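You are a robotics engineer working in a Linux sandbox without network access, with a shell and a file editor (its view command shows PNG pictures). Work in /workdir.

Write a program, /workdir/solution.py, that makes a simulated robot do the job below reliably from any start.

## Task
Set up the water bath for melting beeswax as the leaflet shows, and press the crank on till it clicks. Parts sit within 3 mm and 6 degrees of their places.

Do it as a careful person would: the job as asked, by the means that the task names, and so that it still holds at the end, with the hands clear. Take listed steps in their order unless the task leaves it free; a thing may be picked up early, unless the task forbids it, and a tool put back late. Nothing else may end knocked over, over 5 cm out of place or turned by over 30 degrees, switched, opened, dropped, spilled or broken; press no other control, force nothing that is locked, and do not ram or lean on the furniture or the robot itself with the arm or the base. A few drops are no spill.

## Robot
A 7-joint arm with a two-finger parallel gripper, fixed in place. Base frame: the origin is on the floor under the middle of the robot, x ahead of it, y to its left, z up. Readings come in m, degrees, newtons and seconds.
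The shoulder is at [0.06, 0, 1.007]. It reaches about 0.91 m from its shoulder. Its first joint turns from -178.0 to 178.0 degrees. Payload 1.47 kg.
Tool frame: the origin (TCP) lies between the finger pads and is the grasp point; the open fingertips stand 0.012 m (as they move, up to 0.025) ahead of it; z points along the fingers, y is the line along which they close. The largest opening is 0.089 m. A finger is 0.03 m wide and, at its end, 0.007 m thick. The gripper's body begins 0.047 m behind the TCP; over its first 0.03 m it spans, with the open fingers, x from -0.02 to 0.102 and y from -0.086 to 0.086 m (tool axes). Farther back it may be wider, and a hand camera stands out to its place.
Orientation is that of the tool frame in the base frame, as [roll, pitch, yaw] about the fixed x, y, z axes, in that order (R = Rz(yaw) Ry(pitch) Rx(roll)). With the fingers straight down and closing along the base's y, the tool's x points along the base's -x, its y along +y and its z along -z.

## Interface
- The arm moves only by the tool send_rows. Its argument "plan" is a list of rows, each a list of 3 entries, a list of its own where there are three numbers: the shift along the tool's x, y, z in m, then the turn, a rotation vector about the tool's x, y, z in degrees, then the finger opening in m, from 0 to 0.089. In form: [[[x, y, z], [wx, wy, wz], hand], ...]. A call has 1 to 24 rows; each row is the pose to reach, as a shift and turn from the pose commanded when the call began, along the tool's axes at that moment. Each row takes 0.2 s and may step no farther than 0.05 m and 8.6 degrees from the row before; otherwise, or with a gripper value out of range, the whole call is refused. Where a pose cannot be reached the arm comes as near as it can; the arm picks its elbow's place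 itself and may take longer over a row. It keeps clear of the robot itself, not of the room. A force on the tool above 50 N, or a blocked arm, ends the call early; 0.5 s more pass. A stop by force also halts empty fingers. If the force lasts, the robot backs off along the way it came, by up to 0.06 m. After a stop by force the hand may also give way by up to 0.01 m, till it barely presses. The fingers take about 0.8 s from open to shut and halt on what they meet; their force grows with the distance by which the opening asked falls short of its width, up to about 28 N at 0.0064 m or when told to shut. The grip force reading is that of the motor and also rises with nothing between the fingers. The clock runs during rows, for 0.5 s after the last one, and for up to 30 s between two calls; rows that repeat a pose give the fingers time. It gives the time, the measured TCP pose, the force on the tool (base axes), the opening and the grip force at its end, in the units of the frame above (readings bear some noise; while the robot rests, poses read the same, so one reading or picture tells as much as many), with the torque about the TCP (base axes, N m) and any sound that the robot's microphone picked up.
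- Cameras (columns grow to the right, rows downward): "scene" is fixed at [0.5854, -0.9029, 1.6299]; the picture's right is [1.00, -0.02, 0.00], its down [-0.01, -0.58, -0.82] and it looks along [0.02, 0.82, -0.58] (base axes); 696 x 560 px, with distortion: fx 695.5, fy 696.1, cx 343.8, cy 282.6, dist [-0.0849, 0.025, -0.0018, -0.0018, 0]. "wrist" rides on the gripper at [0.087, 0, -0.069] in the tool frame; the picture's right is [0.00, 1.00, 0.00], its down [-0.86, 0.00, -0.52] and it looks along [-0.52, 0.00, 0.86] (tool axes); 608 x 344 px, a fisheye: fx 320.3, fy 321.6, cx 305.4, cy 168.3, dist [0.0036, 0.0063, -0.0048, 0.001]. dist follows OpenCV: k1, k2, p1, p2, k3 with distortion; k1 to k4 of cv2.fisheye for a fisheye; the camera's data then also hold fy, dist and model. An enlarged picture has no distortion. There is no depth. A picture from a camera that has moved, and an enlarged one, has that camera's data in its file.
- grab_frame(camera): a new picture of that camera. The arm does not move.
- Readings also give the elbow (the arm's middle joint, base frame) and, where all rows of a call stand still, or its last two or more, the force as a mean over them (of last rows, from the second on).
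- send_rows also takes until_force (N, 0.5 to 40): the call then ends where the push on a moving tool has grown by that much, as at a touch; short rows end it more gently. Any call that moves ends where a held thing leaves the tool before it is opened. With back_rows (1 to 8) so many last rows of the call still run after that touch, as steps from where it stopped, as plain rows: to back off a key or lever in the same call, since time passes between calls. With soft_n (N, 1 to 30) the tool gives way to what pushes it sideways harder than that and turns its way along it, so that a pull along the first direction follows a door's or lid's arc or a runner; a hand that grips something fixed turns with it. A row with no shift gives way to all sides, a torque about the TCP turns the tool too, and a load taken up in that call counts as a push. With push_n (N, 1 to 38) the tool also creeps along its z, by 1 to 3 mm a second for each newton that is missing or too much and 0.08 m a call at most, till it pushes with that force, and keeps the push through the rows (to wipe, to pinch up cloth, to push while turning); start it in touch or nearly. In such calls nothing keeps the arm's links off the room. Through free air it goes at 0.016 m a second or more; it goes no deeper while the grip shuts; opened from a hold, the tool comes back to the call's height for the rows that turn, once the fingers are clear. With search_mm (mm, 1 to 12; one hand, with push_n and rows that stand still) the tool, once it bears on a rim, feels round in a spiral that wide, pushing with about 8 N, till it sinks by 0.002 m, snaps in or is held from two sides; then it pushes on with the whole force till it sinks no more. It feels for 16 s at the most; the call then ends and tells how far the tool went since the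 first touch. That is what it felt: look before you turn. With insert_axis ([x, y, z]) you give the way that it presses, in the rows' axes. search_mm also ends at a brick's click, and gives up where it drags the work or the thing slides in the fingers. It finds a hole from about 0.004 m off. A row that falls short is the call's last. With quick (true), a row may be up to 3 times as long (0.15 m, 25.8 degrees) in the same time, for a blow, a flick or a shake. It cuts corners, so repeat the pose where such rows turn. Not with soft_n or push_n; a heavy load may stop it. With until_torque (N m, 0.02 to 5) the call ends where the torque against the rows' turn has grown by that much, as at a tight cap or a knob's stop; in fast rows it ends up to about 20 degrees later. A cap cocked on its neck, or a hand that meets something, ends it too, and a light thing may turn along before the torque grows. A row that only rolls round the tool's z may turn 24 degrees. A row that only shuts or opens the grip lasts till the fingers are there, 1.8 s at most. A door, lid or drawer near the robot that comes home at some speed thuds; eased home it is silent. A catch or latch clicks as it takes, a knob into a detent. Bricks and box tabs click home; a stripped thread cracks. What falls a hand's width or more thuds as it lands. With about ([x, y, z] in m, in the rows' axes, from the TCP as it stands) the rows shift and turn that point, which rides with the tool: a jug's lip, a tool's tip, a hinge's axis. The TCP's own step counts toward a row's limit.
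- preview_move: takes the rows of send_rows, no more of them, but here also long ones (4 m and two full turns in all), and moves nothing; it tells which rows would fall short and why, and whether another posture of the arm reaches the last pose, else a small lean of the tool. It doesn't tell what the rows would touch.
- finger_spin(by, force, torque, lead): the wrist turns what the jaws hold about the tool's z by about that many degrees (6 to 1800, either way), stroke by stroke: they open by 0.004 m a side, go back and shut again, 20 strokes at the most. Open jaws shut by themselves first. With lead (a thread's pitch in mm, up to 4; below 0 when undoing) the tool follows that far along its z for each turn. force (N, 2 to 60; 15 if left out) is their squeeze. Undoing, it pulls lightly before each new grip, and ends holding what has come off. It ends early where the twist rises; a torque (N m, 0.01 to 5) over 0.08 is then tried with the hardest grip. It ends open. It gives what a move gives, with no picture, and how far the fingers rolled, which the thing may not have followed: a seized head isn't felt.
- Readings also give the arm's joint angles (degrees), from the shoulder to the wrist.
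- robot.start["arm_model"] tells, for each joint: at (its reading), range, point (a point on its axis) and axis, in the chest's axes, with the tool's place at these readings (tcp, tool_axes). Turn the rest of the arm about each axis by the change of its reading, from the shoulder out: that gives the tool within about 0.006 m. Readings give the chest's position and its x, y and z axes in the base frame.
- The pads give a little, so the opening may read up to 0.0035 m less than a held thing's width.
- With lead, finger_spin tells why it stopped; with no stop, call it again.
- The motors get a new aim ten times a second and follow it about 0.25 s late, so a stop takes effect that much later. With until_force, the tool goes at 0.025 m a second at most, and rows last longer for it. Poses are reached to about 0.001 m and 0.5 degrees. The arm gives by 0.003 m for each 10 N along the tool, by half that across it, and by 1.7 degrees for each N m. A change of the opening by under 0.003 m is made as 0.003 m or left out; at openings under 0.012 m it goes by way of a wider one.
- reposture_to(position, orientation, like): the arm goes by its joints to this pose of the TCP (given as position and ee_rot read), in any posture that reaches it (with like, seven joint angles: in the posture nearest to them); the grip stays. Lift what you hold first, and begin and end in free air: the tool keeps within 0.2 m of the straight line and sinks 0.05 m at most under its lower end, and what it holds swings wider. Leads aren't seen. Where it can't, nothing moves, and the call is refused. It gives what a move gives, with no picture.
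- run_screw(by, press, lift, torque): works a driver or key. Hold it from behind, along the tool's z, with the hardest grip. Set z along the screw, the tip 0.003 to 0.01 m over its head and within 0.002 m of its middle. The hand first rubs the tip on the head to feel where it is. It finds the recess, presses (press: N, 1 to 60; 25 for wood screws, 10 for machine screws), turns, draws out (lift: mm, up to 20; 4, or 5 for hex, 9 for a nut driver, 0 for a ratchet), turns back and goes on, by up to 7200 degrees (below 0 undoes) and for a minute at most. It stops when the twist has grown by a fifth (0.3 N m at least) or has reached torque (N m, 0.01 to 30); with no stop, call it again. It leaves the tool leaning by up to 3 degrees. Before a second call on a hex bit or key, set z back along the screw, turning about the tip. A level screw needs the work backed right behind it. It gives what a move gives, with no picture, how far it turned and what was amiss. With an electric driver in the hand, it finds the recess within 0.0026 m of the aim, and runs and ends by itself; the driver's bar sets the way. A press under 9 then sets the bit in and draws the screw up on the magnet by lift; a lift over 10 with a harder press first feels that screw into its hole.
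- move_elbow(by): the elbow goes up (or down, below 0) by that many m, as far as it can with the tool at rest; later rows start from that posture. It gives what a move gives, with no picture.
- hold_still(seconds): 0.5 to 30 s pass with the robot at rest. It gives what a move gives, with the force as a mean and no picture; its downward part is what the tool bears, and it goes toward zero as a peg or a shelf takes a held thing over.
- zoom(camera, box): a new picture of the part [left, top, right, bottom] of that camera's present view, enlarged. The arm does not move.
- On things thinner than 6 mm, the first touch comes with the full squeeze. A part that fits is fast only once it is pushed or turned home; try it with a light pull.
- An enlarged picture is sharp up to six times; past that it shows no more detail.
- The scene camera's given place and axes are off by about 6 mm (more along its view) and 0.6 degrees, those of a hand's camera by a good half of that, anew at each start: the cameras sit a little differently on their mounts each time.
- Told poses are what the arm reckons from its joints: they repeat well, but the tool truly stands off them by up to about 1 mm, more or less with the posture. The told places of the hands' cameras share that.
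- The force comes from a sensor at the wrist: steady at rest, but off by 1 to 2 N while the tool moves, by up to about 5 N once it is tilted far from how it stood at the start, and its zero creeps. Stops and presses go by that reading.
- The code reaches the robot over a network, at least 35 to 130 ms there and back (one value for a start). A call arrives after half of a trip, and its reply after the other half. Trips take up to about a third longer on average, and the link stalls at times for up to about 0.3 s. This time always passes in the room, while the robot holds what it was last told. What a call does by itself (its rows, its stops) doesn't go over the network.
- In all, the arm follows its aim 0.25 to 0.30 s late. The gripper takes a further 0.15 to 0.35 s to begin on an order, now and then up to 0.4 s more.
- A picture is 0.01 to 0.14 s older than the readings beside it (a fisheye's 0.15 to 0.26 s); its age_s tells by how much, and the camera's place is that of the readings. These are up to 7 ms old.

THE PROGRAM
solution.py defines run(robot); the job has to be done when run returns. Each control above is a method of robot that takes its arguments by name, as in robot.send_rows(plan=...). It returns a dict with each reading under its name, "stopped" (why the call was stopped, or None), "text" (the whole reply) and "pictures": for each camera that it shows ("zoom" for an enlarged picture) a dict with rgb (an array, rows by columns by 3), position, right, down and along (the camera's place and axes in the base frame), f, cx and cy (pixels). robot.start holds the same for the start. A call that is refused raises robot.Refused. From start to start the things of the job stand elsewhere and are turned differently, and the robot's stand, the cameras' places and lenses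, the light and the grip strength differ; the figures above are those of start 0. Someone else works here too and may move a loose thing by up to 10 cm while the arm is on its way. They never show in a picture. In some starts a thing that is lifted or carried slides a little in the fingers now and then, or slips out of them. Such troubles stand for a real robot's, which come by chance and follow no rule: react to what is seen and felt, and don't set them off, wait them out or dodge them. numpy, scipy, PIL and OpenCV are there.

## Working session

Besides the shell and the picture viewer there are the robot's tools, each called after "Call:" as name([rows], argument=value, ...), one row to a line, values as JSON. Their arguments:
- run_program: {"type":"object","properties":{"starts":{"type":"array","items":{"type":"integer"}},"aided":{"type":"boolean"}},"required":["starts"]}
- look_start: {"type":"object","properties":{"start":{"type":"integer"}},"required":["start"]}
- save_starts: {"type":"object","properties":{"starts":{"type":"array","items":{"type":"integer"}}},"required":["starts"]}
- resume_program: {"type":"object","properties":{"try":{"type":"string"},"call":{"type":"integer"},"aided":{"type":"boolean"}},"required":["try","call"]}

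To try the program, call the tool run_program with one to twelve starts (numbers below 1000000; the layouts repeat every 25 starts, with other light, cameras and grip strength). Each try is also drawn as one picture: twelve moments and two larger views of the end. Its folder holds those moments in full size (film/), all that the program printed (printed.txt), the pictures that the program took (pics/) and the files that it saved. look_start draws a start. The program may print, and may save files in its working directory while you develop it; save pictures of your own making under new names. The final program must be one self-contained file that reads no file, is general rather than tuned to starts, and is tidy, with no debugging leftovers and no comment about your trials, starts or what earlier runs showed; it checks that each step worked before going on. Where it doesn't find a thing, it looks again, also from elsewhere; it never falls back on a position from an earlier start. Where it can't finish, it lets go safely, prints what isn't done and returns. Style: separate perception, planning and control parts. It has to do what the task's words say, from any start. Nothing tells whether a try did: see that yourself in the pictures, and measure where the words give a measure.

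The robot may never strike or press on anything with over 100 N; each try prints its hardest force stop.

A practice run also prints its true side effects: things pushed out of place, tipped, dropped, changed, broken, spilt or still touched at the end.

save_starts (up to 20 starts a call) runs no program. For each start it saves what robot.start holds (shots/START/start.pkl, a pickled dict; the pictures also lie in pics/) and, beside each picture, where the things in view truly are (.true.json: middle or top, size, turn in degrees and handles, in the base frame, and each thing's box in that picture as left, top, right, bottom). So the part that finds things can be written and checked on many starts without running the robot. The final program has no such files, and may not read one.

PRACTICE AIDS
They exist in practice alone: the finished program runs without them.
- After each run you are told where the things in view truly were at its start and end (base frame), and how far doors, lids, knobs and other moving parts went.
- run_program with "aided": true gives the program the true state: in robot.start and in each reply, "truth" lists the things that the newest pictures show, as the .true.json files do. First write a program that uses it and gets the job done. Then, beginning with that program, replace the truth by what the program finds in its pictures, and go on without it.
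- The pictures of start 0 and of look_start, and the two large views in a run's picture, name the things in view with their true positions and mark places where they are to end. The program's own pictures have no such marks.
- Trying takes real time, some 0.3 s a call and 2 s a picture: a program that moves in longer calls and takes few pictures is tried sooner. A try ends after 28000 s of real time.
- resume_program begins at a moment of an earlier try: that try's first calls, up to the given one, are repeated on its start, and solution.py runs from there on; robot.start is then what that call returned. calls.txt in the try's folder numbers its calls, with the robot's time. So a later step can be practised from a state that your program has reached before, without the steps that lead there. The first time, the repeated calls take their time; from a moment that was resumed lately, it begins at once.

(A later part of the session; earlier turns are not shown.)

```bash
cd /workdir; cat > show.py <<'EOF'
import pickle, json, sys, cv2, numpy as np
for s in range(13):
    d=pickle.load(open(f'shots/{s}/start.pkl','rb'))
    t=json.load(open(f'shots/{s}/pics/000_scene.true.json'))
    t2=json.load(open(f'shots/{s}/pics/000_wrist.true.json'))
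    c=d['pictures']['scene']
    print('== start',s,d['position'],d['ee_rot'],d['joint angles'],d['chest position'],c['position'],c['along'],c['f'],c['rgb'].shape,d['pictures']['wrist']['f'])
    for th in t['things']:
        print('   ',th['name'],th['centre'],th['size'],th['yaw'],th['tilt'],th['foot_top_z'], [k for k in th if k not in ('name','centre','size','yaw','tilt','foot_top_z','box')])
ims=[pickle.load(open(f'shots/{s}/start.pkl','rb'))['pictures']['scene']['rgb'] for s in range(1,13)]
for k in range(3):
    a=ims[4*k:4*k+4]
    m=np.vstack([np.hstack(a[:2]),np.hstack(a[2:])])
    cv2.imwrite(f'pics/m{k}.png',m[...,::-1])
print(d.keys(), d['pictures']['scene'].keys(), d['pictures']['wrist'].keys())
EOF
python3 show.py
```

```text
== start 0 [0.428, -0.0216, 1.1007] [-180.0, 0.0, -180.0] [-86.4, -48.4, 51.2, 112.8, 36.3, 100.0, 140.4] [-0.0, -0.0001, 1.0069] [ 0.5854 -0.9029  1.6299] [ 0.0183  0.8175 -0.5757] 695.5 (560, 696, 3) 320.3
    warmer stand [0.688, 0.211, 0.778] [0.176, 0.116, 0.055] -91.0 0 [0.75, 0.805] []
    unlit tea light [0.492, 0.153, 0.758] [0.038, 0.038, 0.016] -45.0 0 [0.75, 0.766] []
    oblong water pan [0.503, 0.402, 0.778] [0.156, 0.096, 0.055] -102.0 0 [0.75, 0.805] []
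    red pan cover [0.832, 0.084, 0.766] [0.162, 0.102, 0.032] 40.0 0 [0.75, 0.782] []
    melting beaker [0.342, 0.3, 0.793] [0.054, 0.054, 0.085] -174.0 0 [0.75, 0.835] []
    stirring paddle [0.432, 0.213, 0.806] [0.044, 0.044, 0.112] -45.0 0 [0.75, 0.862] []
    beaker lid [0.535, 0.04, 0.758] [0.057, 0.057, 0.016] 40.0 0 [0.75, 0.766] []
    dial thermometer [0.683, -0.05, 0.768] [0.035, 0.035, 0.066] 116.0 90 [0.75, 0.785] []
    stirring crank [0.593, 0.003, 0.76] [0.058, 0.022, 0.029] 52.0 90 [0.746, 0.773] []
    beige prep board [0.616, 0.177, 0.745] [0.66, 0.32, 0.01] -45.0 0 [0.74, 0.75] []
== start 1 [0.3309, 0.3836, 1.0524] [-180.0, 0.1, 180.0] [53.5, -2.0, 1.3, 105.1, 0.0, 76.8, -125.2] [0.0, -0.0002, 1.0072] [ 1.0252 -0.4452  1.4318] [-0.419   0.6265 -0.6572] 523.5 (560, 696, 3) 320.3
    warmer stand [0.722, 0.213, 0.778] [0.176, 0.116, 0.055] -45.0 0 [0.75, 0.805] []
    unlit tea light [0.563, 0.153, 0.758] [0.038, 0.038, 0.016] -45.0 0 [0.75, 0.766] []
    oblong water pan [0.566, 0.335, 0.778] [0.156, 0.096, 0.055] 59.0 0 [0.75, 0.805] []
    red pan cover [0.872, 0.042, 0.766] [0.162, 0.102, 0.032] 23.0 0 [0.75, 0.782] []
    melting beaker [0.386, 0.33, 0.793] [0.054, 0.054, 0.085] 159.0 0 [0.75, 0.835] []
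    stirring paddle [0.485, 0.221, 0.806] [0.044, 0.044, 0.112] -63.0 0 [0.75, 0.862] []
    beaker lid [0.623, 0.093, 0.758] [0.057, 0.057, 0.016] -45.0 0 [0.75, 0.766] []
    dial thermometer [0.857, -0.128, 0.756] [0.035, 0.035, 0.066] -79.0 64 [0.719, 0.792] []
    stirring crank [0.644, -0.012, 0.754] [0.058, 0.022, 0.029] 84.0 90 [0.738, 0.77] []
== start 2 [0.1701, -0.4348, 1.0633] [-180.0, 0.0, -180.0] [-75.9, -6.0, 0.1, 107.7, 0.1, 78.3, 104.2] [0.0, 0.0001, 1.007] [0.1832 0.1139 1.4957] [ 0.3714 -0.579  -0.7258] 653.2 (560, 696, 3) 320.3
    warmer stand [0.668, -0.353, 0.778] [0.176, 0.116, 0.055] -7.0 0 [0.75, 0.805] []
    unlit tea light [0.506, -0.34, 0.758] [0.038, 0.038, 0.016] -90.0 0 [0.75, 0.766] []
    oblong water pan [0.685, -0.182, 0.778] [0.156, 0.096, 0.055] -38.0 0 [0.75, 0.805] []
    red pan cover [0.629, -0.605, 0.766] [0.162, 0.102, 0.032] -87.0 0 [0.75, 0.782] []
    melting beaker [0.508, -0.124, 0.793] [0.054, 0.054, 0.085] -86.0 0 [0.75, 0.835] []
    stirring paddle [0.523, -0.244, 0.806] [0.044, 0.044, 0.112] -5.0 0 [0.75, 0.862] []
    beaker lid [0.5, -0.544, 0.758] [0.057, 0.057, 0.016] -150.0 0 [0.75, 0.766] []
    dial thermometer [0.484, -0.716, 0.768] [0.035, 0.035, 0.066] -44.0 90 [0.743, 0.793] []
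    stirring crank [0.435, -0.402, 0.755] [0.058, 0.022, 0.029] 80.0 65 [0.736, 0.773] []
== start 3 [0.2447, 0.3441, 1.0424] [-179.9, 0.0, -179.9] [59.6, -17.1, 1.9, 122.0, 0.5, 75.2, -118.8] [0.0, 0.0, 1.0071] [ 0.6042 -0.5868  1.5867] [-0.067   0.6814 -0.7289] 610.1 (560, 696, 3) 320.3
    warmer stand [0.663, 0.062, 0.778] [0.176, 0.116, 0.055] -139.0 0 [0.75, 0.805] []
    unlit tea light [0.482, 0.128, 0.758] [0.038, 0.038, 0.016] -27.0 0 [0.75, 0.766] []
    oblong water pan [0.553, 0.266, 0.778] [0.156, 0.096, 0.055] 40.0 0 [0.75, 0.805] []
    red pan cover [0.848, -0.011, 0.766] [0.162, 0.102, 0.032] -43.0 0 [0.75, 0.782] []
    melting beaker [0.327, 0.282, 0.793] [0.054, 0.054, 0.085] -38.0 0 [0.75, 0.835] []
    stirring paddle [0.43, 0.174, 0.806] [0.044, 0.044, 0.112] -56.0 0 [0.75, 0.862] []
    beaker lid [0.523, -0.037, 0.756] [0.057, 0.057, 0.016] -37.0 23 [0.736, 0.776] []
    dial thermometer [0.681, -0.157, 0.768] [0.035, 0.035, 0.066] -124.0 90 [0.743, 0.793] []
    stirring crank [0.588, -0.092, 0.754] [0.058, 0.022, 0.029] 94.0 91 [0.738, 0.77] []
== start 4 [0.1752, -0.3461, 1.1014] [180.0, 0.0, -179.9] [-68.9, -21.6, -2.1, 116.2, -0.8, 85.4, 109.1] [0.0001, 0.0002, 1.0068] [ 0.055  -0.8457  1.5673] [ 0.3938  0.5491 -0.7371] 612.6 (560, 696, 3) 320.3
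    warmer stand [0.539, -0.437, 0.778] [0.176, 0.116, 0.055] -107.0 0 [0.75, 0.805] []
    unlit tea light [0.406, -0.34, 0.758] [0.038, 0.038, 0.016] -90.0 0 [0.75, 0.766] []
    oblong water pan [0.593, -0.187, 0.778] [0.156, 0.096, 0.055] 66.0 0 [0.75, 0.805] []
    red pan cover [0.556, -0.61, 0.766] [0.162, 0.102, 0.032] 0.0 0 [0.75, 0.782] []
    melting beaker [0.459, -0.109, 0.793] [0.054, 0.054, 0.085] -19.0 0 [0.75, 0.835] []
    stirring paddle [0.441, -0.263, 0.806] [0.044, 0.044, 0.112] -86.0 0 [0.75, 0.862] []
    beaker lid [0.342, -0.241, 0.755] [0.057, 0.057, 0.016] 171.0 21 [0.736, 0.774] []
    dial thermometer [0.542, -0.696, 0.768] [0.035, 0.035, 0.066] -4.0 90 [0.748, 0.787] []
    stirring crank [0.363, -0.517, 0.76] [0.058, 0.022, 0.029] -80.0 90 [0.746, 0.773] []
== start 5 [0.4566, -0.1159, 1.0342] [180.0, 0.0, 180.0] [-41.6, -13.9, 22.7, 119.2, 5.5, 73.7, 159.0] [-0.0001, 0.0, 1.007] [ 0.0509 -0.7727  1.5906] [ 0.3965  0.5102 -0.7632] 695.5 (560, 696, 3) 320.3
    warmer stand [0.502, -0.321, 0.778] [0.176, 0.116, 0.055] -163.0 0 [0.75, 0.805] []
    unlit tea light [0.356, -0.24, 0.758] [0.038, 0.038, 0.016] -90.0 0 [0.75, 0.766] []
    oblong water pan [0.558, -0.137, 0.778] [0.156, 0.096, 0.055] 105.0 0 [0.75, 0.805] []
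    red pan cover [0.557, -0.5, 0.766] [0.162, 0.102, 0.032] -85.0 0 [0.75, 0.782] []
    melting beaker [0.322, -0.014, 0.793] [0.054, 0.054, 0.085] -146.0 0 [0.75, 0.835] []
    stirring paddle [0.395, -0.161, 0.806] [0.044, 0.044, 0.112] -26.0 0 [0.75, 0.862] []
    beaker lid [0.329, -0.34, 0.758] [0.057, 0.057, 0.016] -169.0 0 [0.75, 0.766] []
    dial thermometer [0.478, -0.598, 0.761] [0.035, 0.035, 0.066] 144.0 74 [0.729, 0.792] []
    stirring crank [0.337, -0.445, 0.76] [0.058, 0.022, 0.029] 102.0 90 [0.746, 0.773] []
    beige prep board [0.461, -0.31, 0.745] [0.66, 0.32, 0.01] -90.0 0 [0.74, 0.75] []
    water bath leaflet [0.751, -0.31, 0.873] [0.42, 0.193, 0.265] -90.0 0 [0.74, 1.006] []
== start 6 [0.4094, 0.3424, 1.0676] [180.0, -0.1, 179.9] [42.9, 2.0, 1.5, 98.0, 0.0, 80.0, -135.4] [0.0001, -0.0001, 1.0071] [ 0.9052 -0.3825  1.6212] [-0.2993  0.5288 -0.7942] 547.4 (560, 696, 3) 320.3
    warmer stand [0.721, 0.143, 0.778] [0.176, 0.116, 0.055] -50.0 0 [0.75, 0.805] []
    unlit tea light [0.536, 0.171, 0.758] [0.038, 0.038, 0.016] 81.0 0 [0.75, 0.766] []
    oblong water pan [0.584, 0.351, 0.778] [0.156, 0.096, 0.055] 44.0 0 [0.75, 0.805] []
    red pan cover [0.911, 0.036, 0.766] [0.162, 0.102, 0.032] 145.0 0 [0.75, 0.782] []
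    melting beaker [0.491, 0.406, 0.793] [0.054, 0.054, 0.085] 22.0 0 [0.75, 0.835] []
    stirring paddle [0.704, 0.321, 0.806] [0.044, 0.044, 0.112] 137.0 0 [0.75, 0.862] []
    beaker lid [0.607, 0.046, 0.758] [0.057, 0.057, 0.016] 18.0 0 [0.75, 0.766] []
    dial thermometer [0.833, -0.102, 0.768] [0.035, 0.035, 0.066] 10.0 90 [0.75, 0.785] []
    stirring crank [0.698, 0.013, 0.765] [0.058, 0.022, 0.029] -46.0 0 [0.75, 0.779] []
== start 7 [0.225, -0.4057, 1.0965] [180.0, 0.0, 180.0] [-66.0, -7.7, -1.7, 104.0, -0.3, 83.6, 112.3] [-0.0001, -0.0, 1.007] [-0.1203 -0.8919  1.379 ] [ 0.5713  0.614  -0.5446] 653.7 (560, 696, 3) 320.3
    warmer stand [0.543, -0.334, 0.778] [0.176, 0.116, 0.055] 88.0 0 [0.75, 0.805] []
    unlit tea light [0.36, -0.217, 0.758] [0.038, 0.038, 0.016] 138.0 0 [0.75, 0.766] []
    oblong water pan [0.528, -0.071, 0.778] [0.156, 0.096, 0.055] -3.0 0 [0.75, 0.805] []
    red pan cover [0.499, -0.585, 0.766] [0.162, 0.102, 0.032] -179.0 0 [0.75, 0.782] []
    melting beaker [0.346, 0.018, 0.793] [0.054, 0.054, 0.085] 89.0 0 [0.75, 0.835] []
    stirring paddle [0.36, -0.1, 0.806] [0.044, 0.044, 0.112] 97.0 0 [0.75, 0.862] []
    beaker lid [0.316, -0.307, 0.758] [0.057, 0.057, 0.016] 11.0 0 [0.75, 0.766] []
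    dial thermometer [0.34, -0.579, 0.772] [0.035, 0.035, 0.066] 175.0 90 [0.749, 0.795] []
    stirring crank [0.421, -0.384, 0.76] [0.058, 0.022, 0.029] -50.0 90 [0.746, 0.773] []
    thermometer holder [0.356, -0.57, 0.778] [0.06, 0.06, 0.055] -90.0 0 [0.75, 0.805] []
    beige prep board [0.461, -0.31, 0.745] [0.66, 0.32, 0.01] -90.0 0 [0.74, 0.75] []
== start 8 [0.1114, -0.4248, 1.0429] [-180.0, 0.0, -180.0] [-82.4, -9.9, -0.6, 115.1, -0.1, 74.8, 97.0] [-0.0003, 0.0002, 1.0069] [ 0.139  -1.1079  1.3864] [ 0.3704  0.7728 -0.5154] 616.8 (560, 696, 3) 320.3
    warmer stand [0.643, -0.376, 0.778] [0.176, 0.116, 0.055] -113.0 0 [0.75, 0.805] []
    unlit tea light [0.493, -0.281, 0.758] [0.038, 0.038, 0.016] 1.0 0 [0.75, 0.766] []
    oblong water pan [0.637, -0.2, 0.778] [0.156, 0.096, 0.055] -4.0 0 [0.75, 0.805] []
    red pan cover [0.634, -0.606, 0.766] [0.162, 0.102, 0.032] -30.0 0 [0.75, 0.782] []
    melting beaker [0.436, -0.125, 0.793] [0.054, 0.054, 0.085] -72.0 0 [0.75, 0.835] []
    stirring paddle [0.462, -0.221, 0.806] [0.044, 0.044, 0.112] 77.0 0 [0.75, 0.862] []
    beaker lid [0.392, -0.311, 0.755] [0.057, 0.057, 0.016] -136.0 22 [0.733, 0.778] []
    dial thermometer [0.489, -0.576, 0.768] [0.035, 0.035, 0.066] -143.0 90 [0.744, 0.792] []
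    stirring crank [0.388, -0.47, 0.754] [0.058, 0.022, 0.029] 92.0 67 [0.736, 0.773] []
== start 9 [0.3931, 0.1658, 1.0117] [180.0, 0.0, -180.0] [65.9, -25.0, -33.5, 129.5, -14.2, 72.3, -140.7] [0.0001, -0.0001, 1.007] [ 0.8727 -0.3562  1.5482] [-0.3276  0.5925 -0.736 ] 645.6 (560, 696, 3) 320.3
    warmer stand [0.679, 0.257, 0.778] [0.176, 0.116, 0.055] -46.0 0 [0.75, 0.805] []
    unlit tea light [0.519, 0.2, 0.758] [0.038, 0.038, 0.016] -46.0 0 [0.75, 0.766] []
    oblong water pan [0.514, 0.403, 0.778] [0.156, 0.096, 0.055] -99.0 0 [0.75, 0.805] []
    red pan cover [0.834, 0.136, 0.766] [0.162, 0.102, 0.032] 126.0 0 [0.75, 0.782] []
    melting beaker [0.398, 0.327, 0.793] [0.054, 0.054, 0.085] -46.0 0 [0.75, 0.835] []
    stirring paddle [0.46, 0.262, 0.806] [0.044, 0.044, 0.112] -46.0 0 [0.75, 0.862] []
    beaker lid [0.561, 0.106, 0.758] [0.057, 0.057, 0.016] 107.0 0 [0.75, 0.766] []
    dial thermometer [0.683, -0.017, 0.768] [0.035, 0.035, 0.066] -2.0 90 [0.75, 0.785] []
    stirring crank [0.684, 0.087, 0.76] [0.058, 0.022, 0.029] 35.0 90 [0.746, 0.773] []
    beige prep board [0.643, 0.223, 0.745] [0.66, 0.32, 0.01] -46.0 0 [0.74, 0.75] []
== start 10 [0.1766, 0.4292, 1.1057] [-180.0, 0.0, -180.0] [73.3, -6.2, 1.4, 101.0, 0.2, 85.1, -105.4] [0.0001, -0.0, 1.0069] [ 0.8274 -0.5437  1.4363] [-0.2428  0.753  -0.6116] 532.1 (560, 696, 3) 320.3
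    warmer stand [0.682, 0.262, 0.778] [0.176, 0.116, 0.055] -144.0 0 [0.75, 0.805] []
    unlit tea light [0.528, 0.188, 0.758] [0.038, 0.038, 0.016] -45.0 0 [0.75, 0.766] []
    oblong water pan [0.566, 0.414, 0.778] [0.156, 0.096, 0.055] 39.0 0 [0.75, 0.805] []
    red pan cover [0.848, 0.121, 0.766] [0.162, 0.102, 0.032] 99.0 0 [0.75, 0.782] []
    melting beaker [0.386, 0.41, 0.793] [0.054, 0.054, 0.085] 94.0 0 [0.75, 0.835] []
    stirring paddle [0.482, 0.233, 0.806] [0.044, 0.044, 0.112] -7.0 0 [0.75, 0.862] []
    beaker lid [0.574, 0.05, 0.755] [0.057, 0.057, 0.016] 120.0 21 [0.735, 0.775] []
    dial thermometer [0.808, -0.107, 0.768] [0.035, 0.035, 0.066] -69.0 90 [0.744, 0.792] []
    stirring crank [0.672, 0.096, 0.76] [0.058, 0.022, 0.029] 73.0 90 [0.746, 0.773] []
== start 11 [0.193, 0.4306, 1.0923] [-180.0, 0.0, -180.0] [72.4, -5.3, 0.5, 102.2, 0.0, 83.1, -107.2] [-0.0002, -0.0, 1.007] [ 1.0635 -0.0154  1.4436] [-0.6717  0.4047 -0.6204] 594.4 (560, 696, 3) 320.3
    warmer stand [0.373, 0.535, 0.778] [0.176, 0.116, 0.055] 17.0 0 [0.75, 0.805] []
    unlit tea light [0.34, 0.356, 0.758] [0.038, 0.038, 0.016] 0.0 0 [0.75, 0.766] []
    oblong water pan [0.174, 0.498, 0.778] [0.156, 0.096, 0.055] -109.0 0 [0.75, 0.805] []
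    red pan cover [0.663, 0.521, 0.766] [0.162, 0.102, 0.032] 24.0 0 [0.75, 0.782] []
    melting beaker [0.124, 0.332, 0.793] [0.054, 0.054, 0.085] 43.0 0 [0.75, 0.835] []
    stirring paddle [0.273, 0.366, 0.806] [0.044, 0.044, 0.112] 88.0 0 [0.75, 0.862] []
    beaker lid [0.41, 0.291, 0.755] [0.057, 0.057, 0.016] -101.0 21 [0.736, 0.774] []
    dial thermometer [0.723, 0.311, 0.758] [0.035, 0.035, 0.066] 87.0 90 [0.74, 0.775] []
    stirring crank [0.491, 0.321, 0.76] [0.058, 0.022, 0.029] 0.0 90 [0.746, 0.773] []
    beige prep board [0.41, 0.461, 0.745] [0.66, 0.32, 0.01] 0.0 0 [0.74, 0.75] []
== start 12 [0.3638, 0.1451, 1.0832] [-180.0, 0.0, 180.0] [69.0, -33.8, -31.3, 123.2, -16.9, 86.8, -136.9] [-0.0, -0.0001, 1.0068] [ 0.8736 -0.3532  1.5308] [-0.311   0.5953 -0.7409] 575.0 (560, 696, 3) 320.3
    warmer stand [0.672, 0.288, 0.778] [0.176, 0.116, 0.055] -140.0 0 [0.75, 0.805] []
    unlit tea light [0.528, 0.188, 0.758] [0.038, 0.038, 0.016] -45.0 0 [0.75, 0.766] []
    oblong water pan [0.579, 0.394, 0.778] [0.156, 0.096, 0.055] -144.0 0 [0.75, 0.805] []
    red pan cover [0.824, 0.103, 0.766] [0.162, 0.102, 0.032] 45.0 0 [0.75, 0.782] []
    melting beaker [0.374, 0.368, 0.793] [0.054, 0.054, 0.085] 172.0 0 [0.75, 0.835] []
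    stirring paddle [0.495, 0.252, 0.806] [0.044, 0.044, 0.112] -157.0 0 [0.75, 0.862] []
    beaker lid [0.692, 0.108, 0.758] [0.057, 0.057, 0.016] -34.0 0 [0.75, 0.766] []
    dial thermometer [0.845, 0.002, 0.768] [0.035, 0.035, 0.066] 145.0 90 [0.75, 0.785] []
    stirring crank [0.641, 0.012, 0.761] [0.058, 0.022, 0.029] -177.0 76 [0.741, 0.781] []
    beige prep board [0.651, 0.213, 0.745] [0.66, 0.32, 0.01] -45.0 0 [0.74, 0.75] []
dict_keys(['stopped', 'text', 't', 'position', 'ee_rot', 'ft_force', 'moment', 'gripper_width', 'gripper_force', 'joint angles', 'elbow', 'chest position', 'chest axes', 'pictures', 'arm_model']) dict_keys(['position', 'right', 'down', 'along', 'f', 'cx', 'cy', 'fy', 'dist', 'model', 'age_s', 'rgb']) dict_keys(['position', 'right', 'down', 'along', 'f', 'cx', 'cy', 'fy', 'dist', 'model', 'age_s', 'rgb'])
```

View /workdir/pics/m0.png

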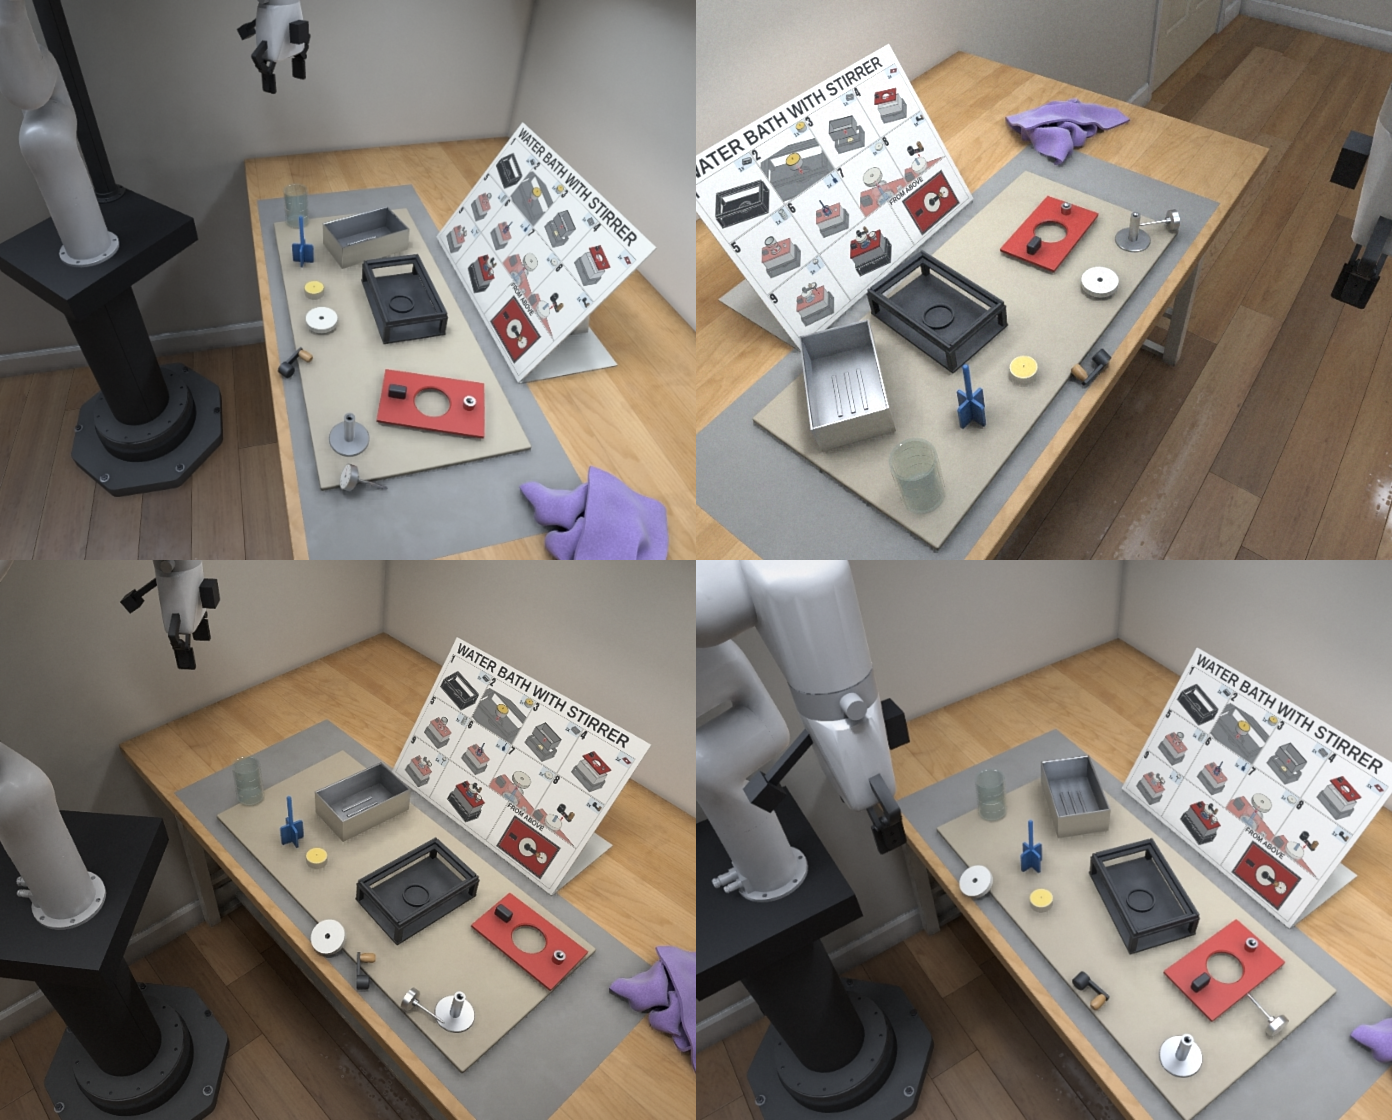

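View /workdir/pics/m1.png

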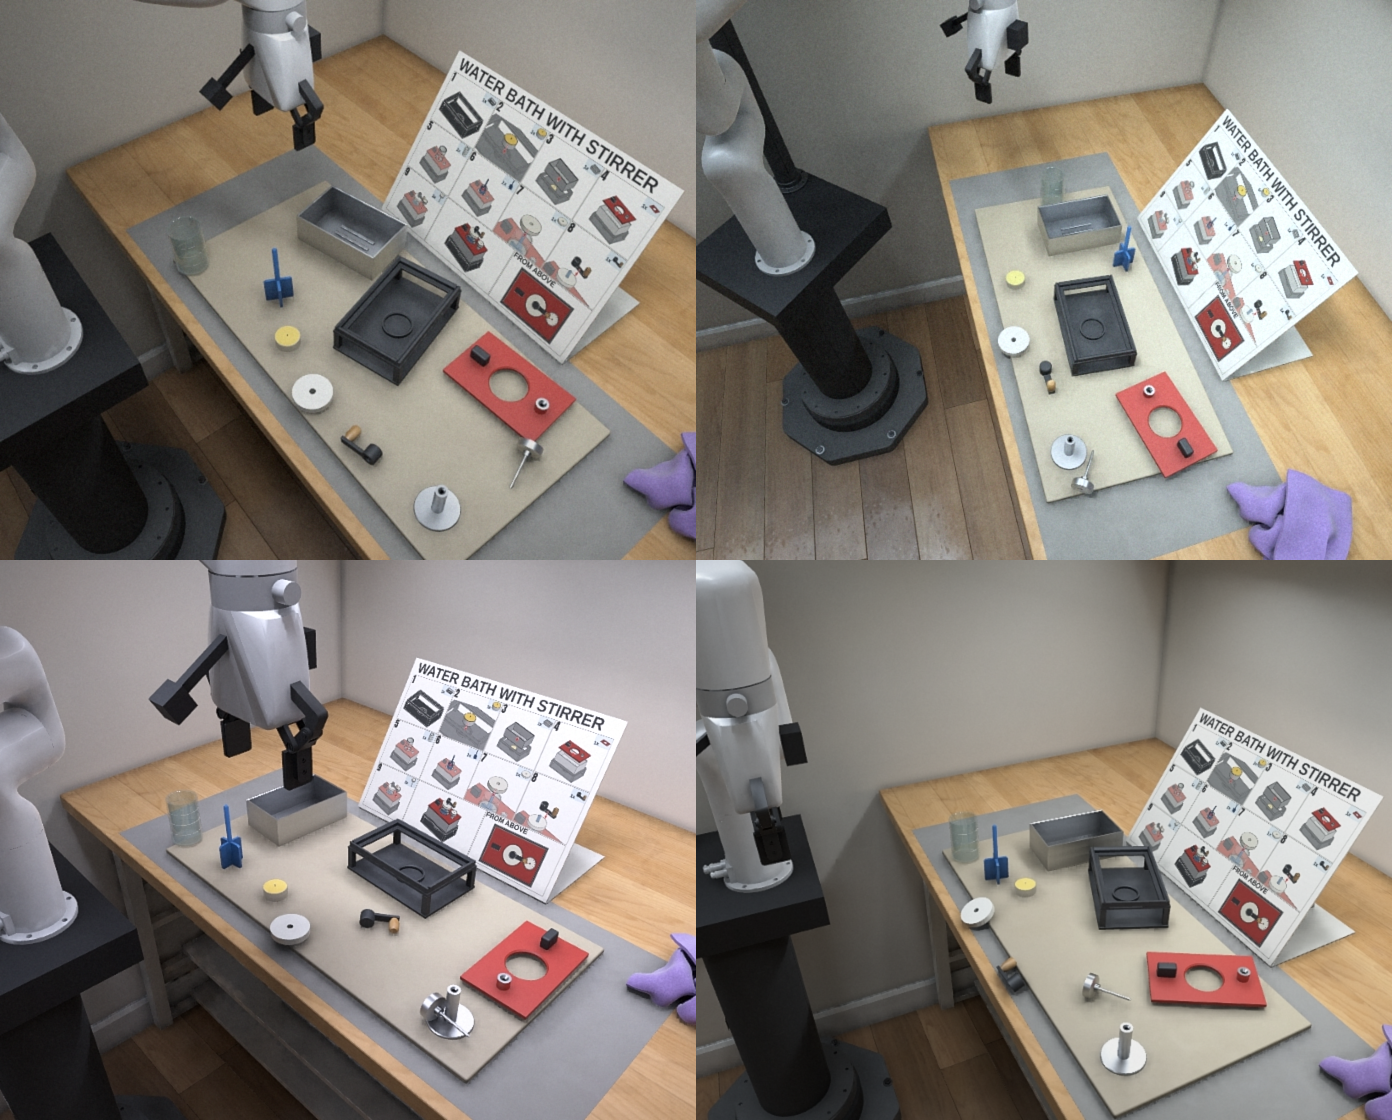

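View /workdir/pics/m2.png

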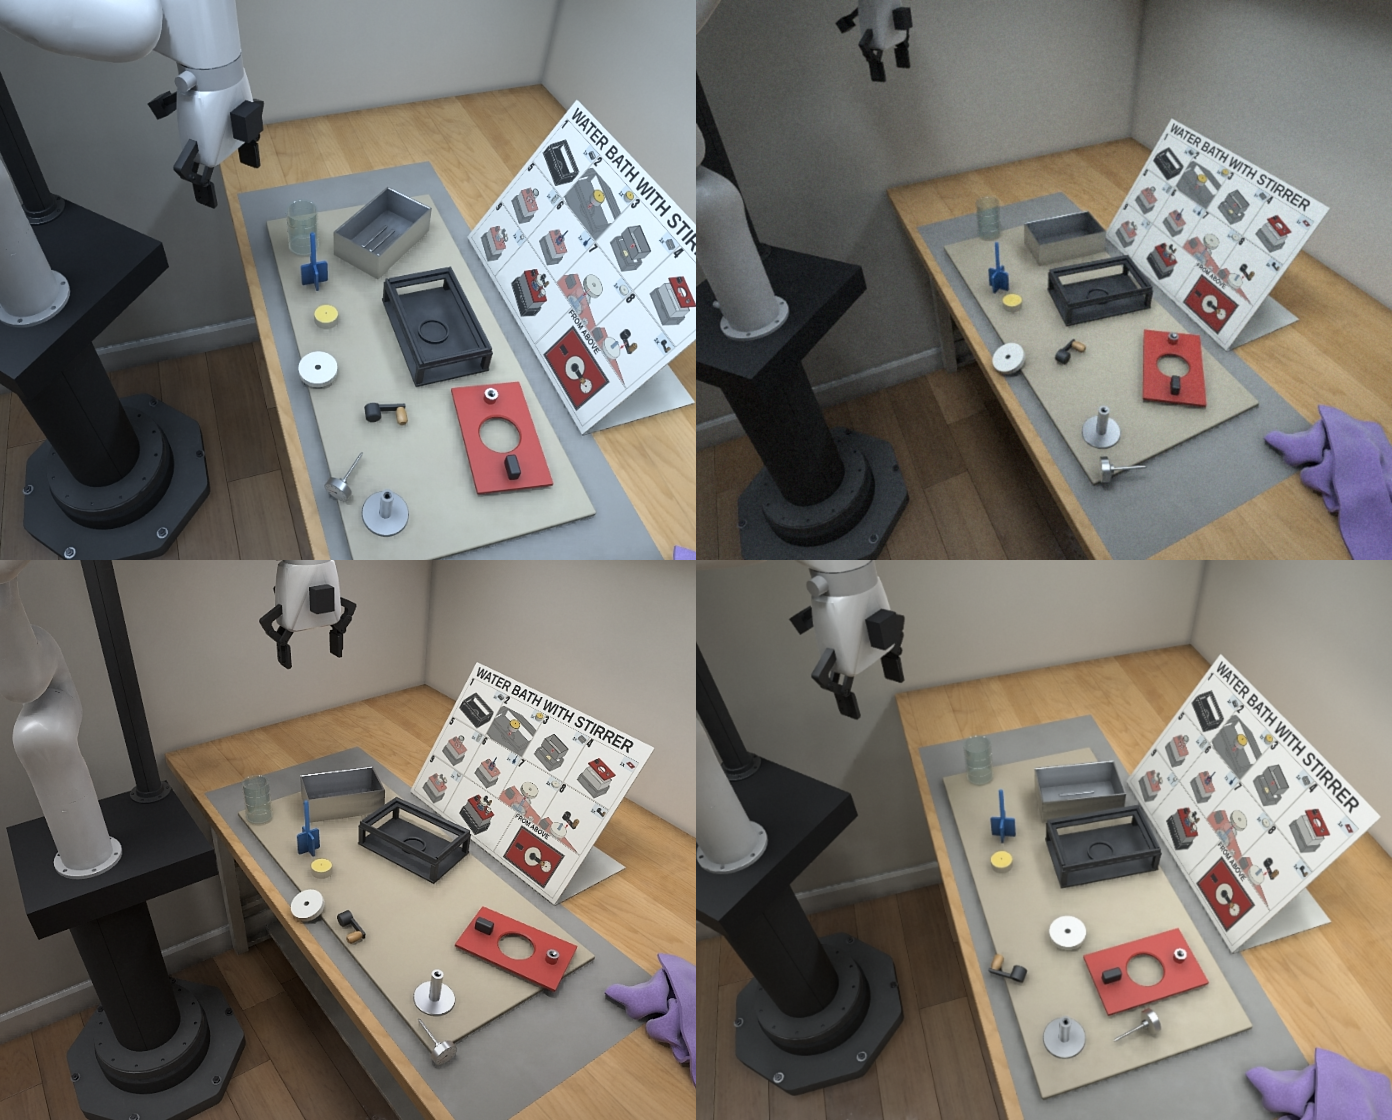

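```bash
cd /workdir; cat > solution.py <<'EOF'
import numpy as np, pickle, time
from scipy.spatial.transform import Rotation as Rot
def pose(r):
    T=np.eye(4); T[:3,:3]=Rot.from_euler('xyz',r['ee_rot'],degrees=True).as_matrix(); T[:3,3]=r['position']; return T
def look_at(target, az, el, dist):
    # tool pose so that the wrist camera looks at target from azimuth az (direction of view), elevation el
    a=np.array([np.cos(np.radians(az))*np.cos(np.radians(el)),np.sin(np.radians(az))*np.cos(np.radians(el)),-np.sin(np.radians(el))])
    right=np.array([-np.sin(np.radians(az)),np.cos(np.radians(az)),0])
    down=np.cross(a,right)
    Rc=np.c_[right,down,a]
    Rtc=np.c_[[0,1,0],[-0.8564,0,-0.5163],[-0.5163,0,0.8564]]
    R=Rc@Rtc.T
    T=np.eye(4);T[:3,:3]=Rot.from_matrix(R).as_matrix();T[:3,3]=np.array(target)-a*dist-R@np.array([0.087,0,-0.069]); return T
class A:
    def __init__(s,robot): s.r=robot; s.cmd=pose(robot.start); s.last=robot.start; s.w=0.089
    def rows(s,T):
        D=np.linalg.inv(s.cmd)@T; v=Rot.from_matrix(D[:3,:3]).as_rotvec(degrees=True)
        n=int(max(1,np.ceil(np.linalg.norm(D[:3,3])/0.04),np.ceil(np.linalg.norm(v)/8)))
        return [[list(D[:3,3]*k/n),list(v*k/n),s.w] for k in range(1,n+1)]
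    def go(s,T):
        rows=s.rows(T)
        t=time.time()
        print('PREVIEW',s.r.preview_move(plan=rows[-1:]), time.time()-t)
        t=time.time()
        s.last=s.r.send_rows(plan=rows); s.cmd=T
        print('MOVE',time.time()-t,s.last['text'],list(s.last.keys()),list(s.last.get('pictures',{}).keys()))
        E=np.linalg.inv(T)@pose(s.last); print('err',E[:3,3].round(4),Rot.from_matrix(E[:3,:3]).as_rotvec(degrees=True).round(2))
def run(robot):
    a=A(robot)
    T=look_at([0.688,0.211,0.778],20,59,0.28); a.go(T)
    for box in ([0,0,608,344],[204,72,404,272],[254,122,354,222],[0,0,150,150],[200,200,400,344]):
        t=time.time();r=robot.zoom(camera='wrist',box=box)
        print(time.time()-t,r['text'],list(r.keys()),{k:(v if k!='rgb' else v.shape) for k,v in r['pictures']['zoom'].items()})
    t=time.time();r=robot.grab_frame(camera='wrist');print(time.time()-t,r['text'],list(r.keys()))
    T=look_at([0.832,0.084,0.766],0,75,0.25); a.go(T)
    T=look_at([0.593,0.003,0.76],0,59,0.2); a.go(T)
    r=robot.zoom(camera='wrist',box=[224,92,384,252])
    T2=T.copy();T2[:3,3]=[0.95,0,1.0]
    print(robot.preview_move(plan=a.rows(T2)))
    t=time.time();r=robot.reposture_to(position=[0.5,0,1.0],orientation=[180,0,0]);print(time.time()-t,r['text'])
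EOF
```

```text
(no output)
```

Call:
run_program(starts=[0], aided=true)

```text
start 0: the program ran to its end; ended at 11 s after 15 calls; force stops 0; side effects: none; picture: runs/004_start0/film.png
truly, at the start (base frame, m): warmer stand middle [0.688, 0.211, 0.778], turned -91.0 degrees; unlit tea light middle [0.492, 0.153, 0.758], turned -45.0 degrees; oblong water pan middle [0.503, 0.402, 0.778], turned -102.0 degrees; red pan cover middle [0.832, 0.084, 0.766], turned 40.0 degrees; melting beaker middle [0.342, 0.3, 0.793], turned -174.0 degrees; stirring paddle middle [0.432, 0.213, 0.806], turned -45.0 degrees; beaker lid middle [0.535, 0.04, 0.758], turned 40.0 degrees; dial thermometer middle [0.683, -0.05, 0.768], turned 116.0 degrees; stirring crank middle [0.593, 0.003, 0.76], turned 52.0 degrees; beige prep board middle [0.616, 0.177, 0.745], turned -45.0 degrees
truly, at the end (base frame, m): warmer stand middle [0.688, 0.211, 0.778], turned -91.0 degrees; unlit tea light middle [0.492, 0.153, 0.758], turned -45.0 degrees; oblong water pan middle [0.503, 0.402, 0.778], turned -102.0 degrees; red pan cover middle [0.832, 0.084, 0.766], turned 40.0 degrees; melting beaker middle [0.342, 0.3, 0.793], turned -174.0 degrees; stirring paddle middle [0.432, 0.213, 0.806], turned -45.0 degrees; beaker lid middle [0.535, 0.04, 0.758], turned 40.0 degrees; dial thermometer middle [0.683, -0.05, 0.768], turned 116.0 degrees; stirring crank middle [0.593, 0.003, 0.76], turned 52.0 degrees; beige prep board middle [0.616, 0.177, 0.745], turned -45.0 degrees; thermometer holder middle [0.725, -0.081, 0.778], turned -45.0 degrees
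1.71  -9.67 -12.13]
{'stopped': None, 'text': 'would fall short: row 9, 10 (row 9: the arm is stretched; short by 0.024 m and 0.0 degrees; no clear posture reaches the last pose from here; it does with the tool turned by [6.0, -29.0, 0.0] degrees about the base axes)', 'would fall short': 'row 9, 10 (row 9: the arm is stretched; short by 0.024 m and 0.0 degrees; no clear posture reaches the last pose from here; it does with the tool turned by [6.0, -29.0, 0.0] degrees about the base axes)', 'truth': [{'name': 'warmer stand', 'centre': [0.688, 0.211, 0.778], 'size': [0.176, 0.116, 0.055], 'yaw': -91.0, 'tilt': 0, 'foot_top_z': [0.75, 0.805]}, {'name': 'unlit tea light', 'centre': [0.492, 0.153, 0.758], 'size': [0.038, 0.038, 0.016], 'yaw': -45.0, 'tilt': 0, 'foot_top_z': [0.75, 0.766]}, {'name': 'oblong water pan', 'centre': [0.503, 0.402, 0.778], 'size': [0.156, 0.096, 0.055], 'yaw': -102.0, 'tilt': 0, 'foot_top_z': [0.75, 0.805]}, {'name': 'red pan cover', 'centre': [0.832, 0.084, 0.766], 'size': [0.162, 0.102, 0.032], 'yaw': 40.0, 'tilt': 0, 'foot_top_z': [0.75, 0.782]}, {'name': 'melting beaker', 'centre': [0.342, 0.3, 0.793], 'size': [0.054, 0.054, 0.085], 'yaw': -174.0, 'tilt': 0, 'foot_top_z': [0.75, 0.835]}, {'name': 'stirring paddle', 'centre': [0.432, 0.213, 0.806], 'size': [0.044, 0.044, 0.112], 'yaw': -45.0, 'tilt': 0, 'foot_top_z': [0.75, 0.862]}, {'name': 'beaker lid', 'centre': [0.535, 0.04, 0.758], 'size': [0.057, 0.057, 0.016], 'yaw': 40.0, 'tilt': 0, 'foot_top_z': [0.75, 0.766]}, {'name': 'dial thermometer', 'centre': [0.683, -0.05, 0.768], 'size': [0.035, 0.035, 0.066], 'yaw': 116.0, 'tilt': 90, 'foot_top_z': [0.75, 0.785]}, {'name': 'stirring crank', 'centre': [0.593, 0.003, 0.76], 'size': [0.058, 0.022, 0.029], 'yaw': 52.0, 'tilt': 90, 'foot_top_z': [0.746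, 0.773]}, {'name': 'beige prep board', 'centre': [0.616, 0.177, 0.745], 'size': [0.66, 0.32, 0.01], 'yaw': -45.0, 'tilt': 0, 'foot_top_z': [0.74, 0.75]}, {'name': 'thermometer holder', 'centre': [0.725, -0.081, 0.778], 'size': [0.06, 0.06, 0.055], 'yaw': -45.0, 'tilt': 0, 'foot_top_z': [0.75, 0.805]}], 'pictures': {}}
2.5642991065979004 t: 10.5
position: [0.4999, 0.0002, 1.0]
ee_rot: [-180.0, 0.1, 0.0]
ft_force: [0.0, 0.2, 0.2]
moment: [-0.02, 0.0, 0.0]
gripper_width: 0.0888
gripper_force: 0.0
joint angles: [-13.0, -6.9, 12.4, 118.8, 1.6, 68.0, -1.3]
elbow: [0.0779, 0.0071, 1.3042]
chest position: [-0.0, -0.0001, 1.0069]
chest axes: [[1.0, 0.0, 0.0], [0.0, 1.0, 0.0], [0.0, 0.0, 1.0]]
```

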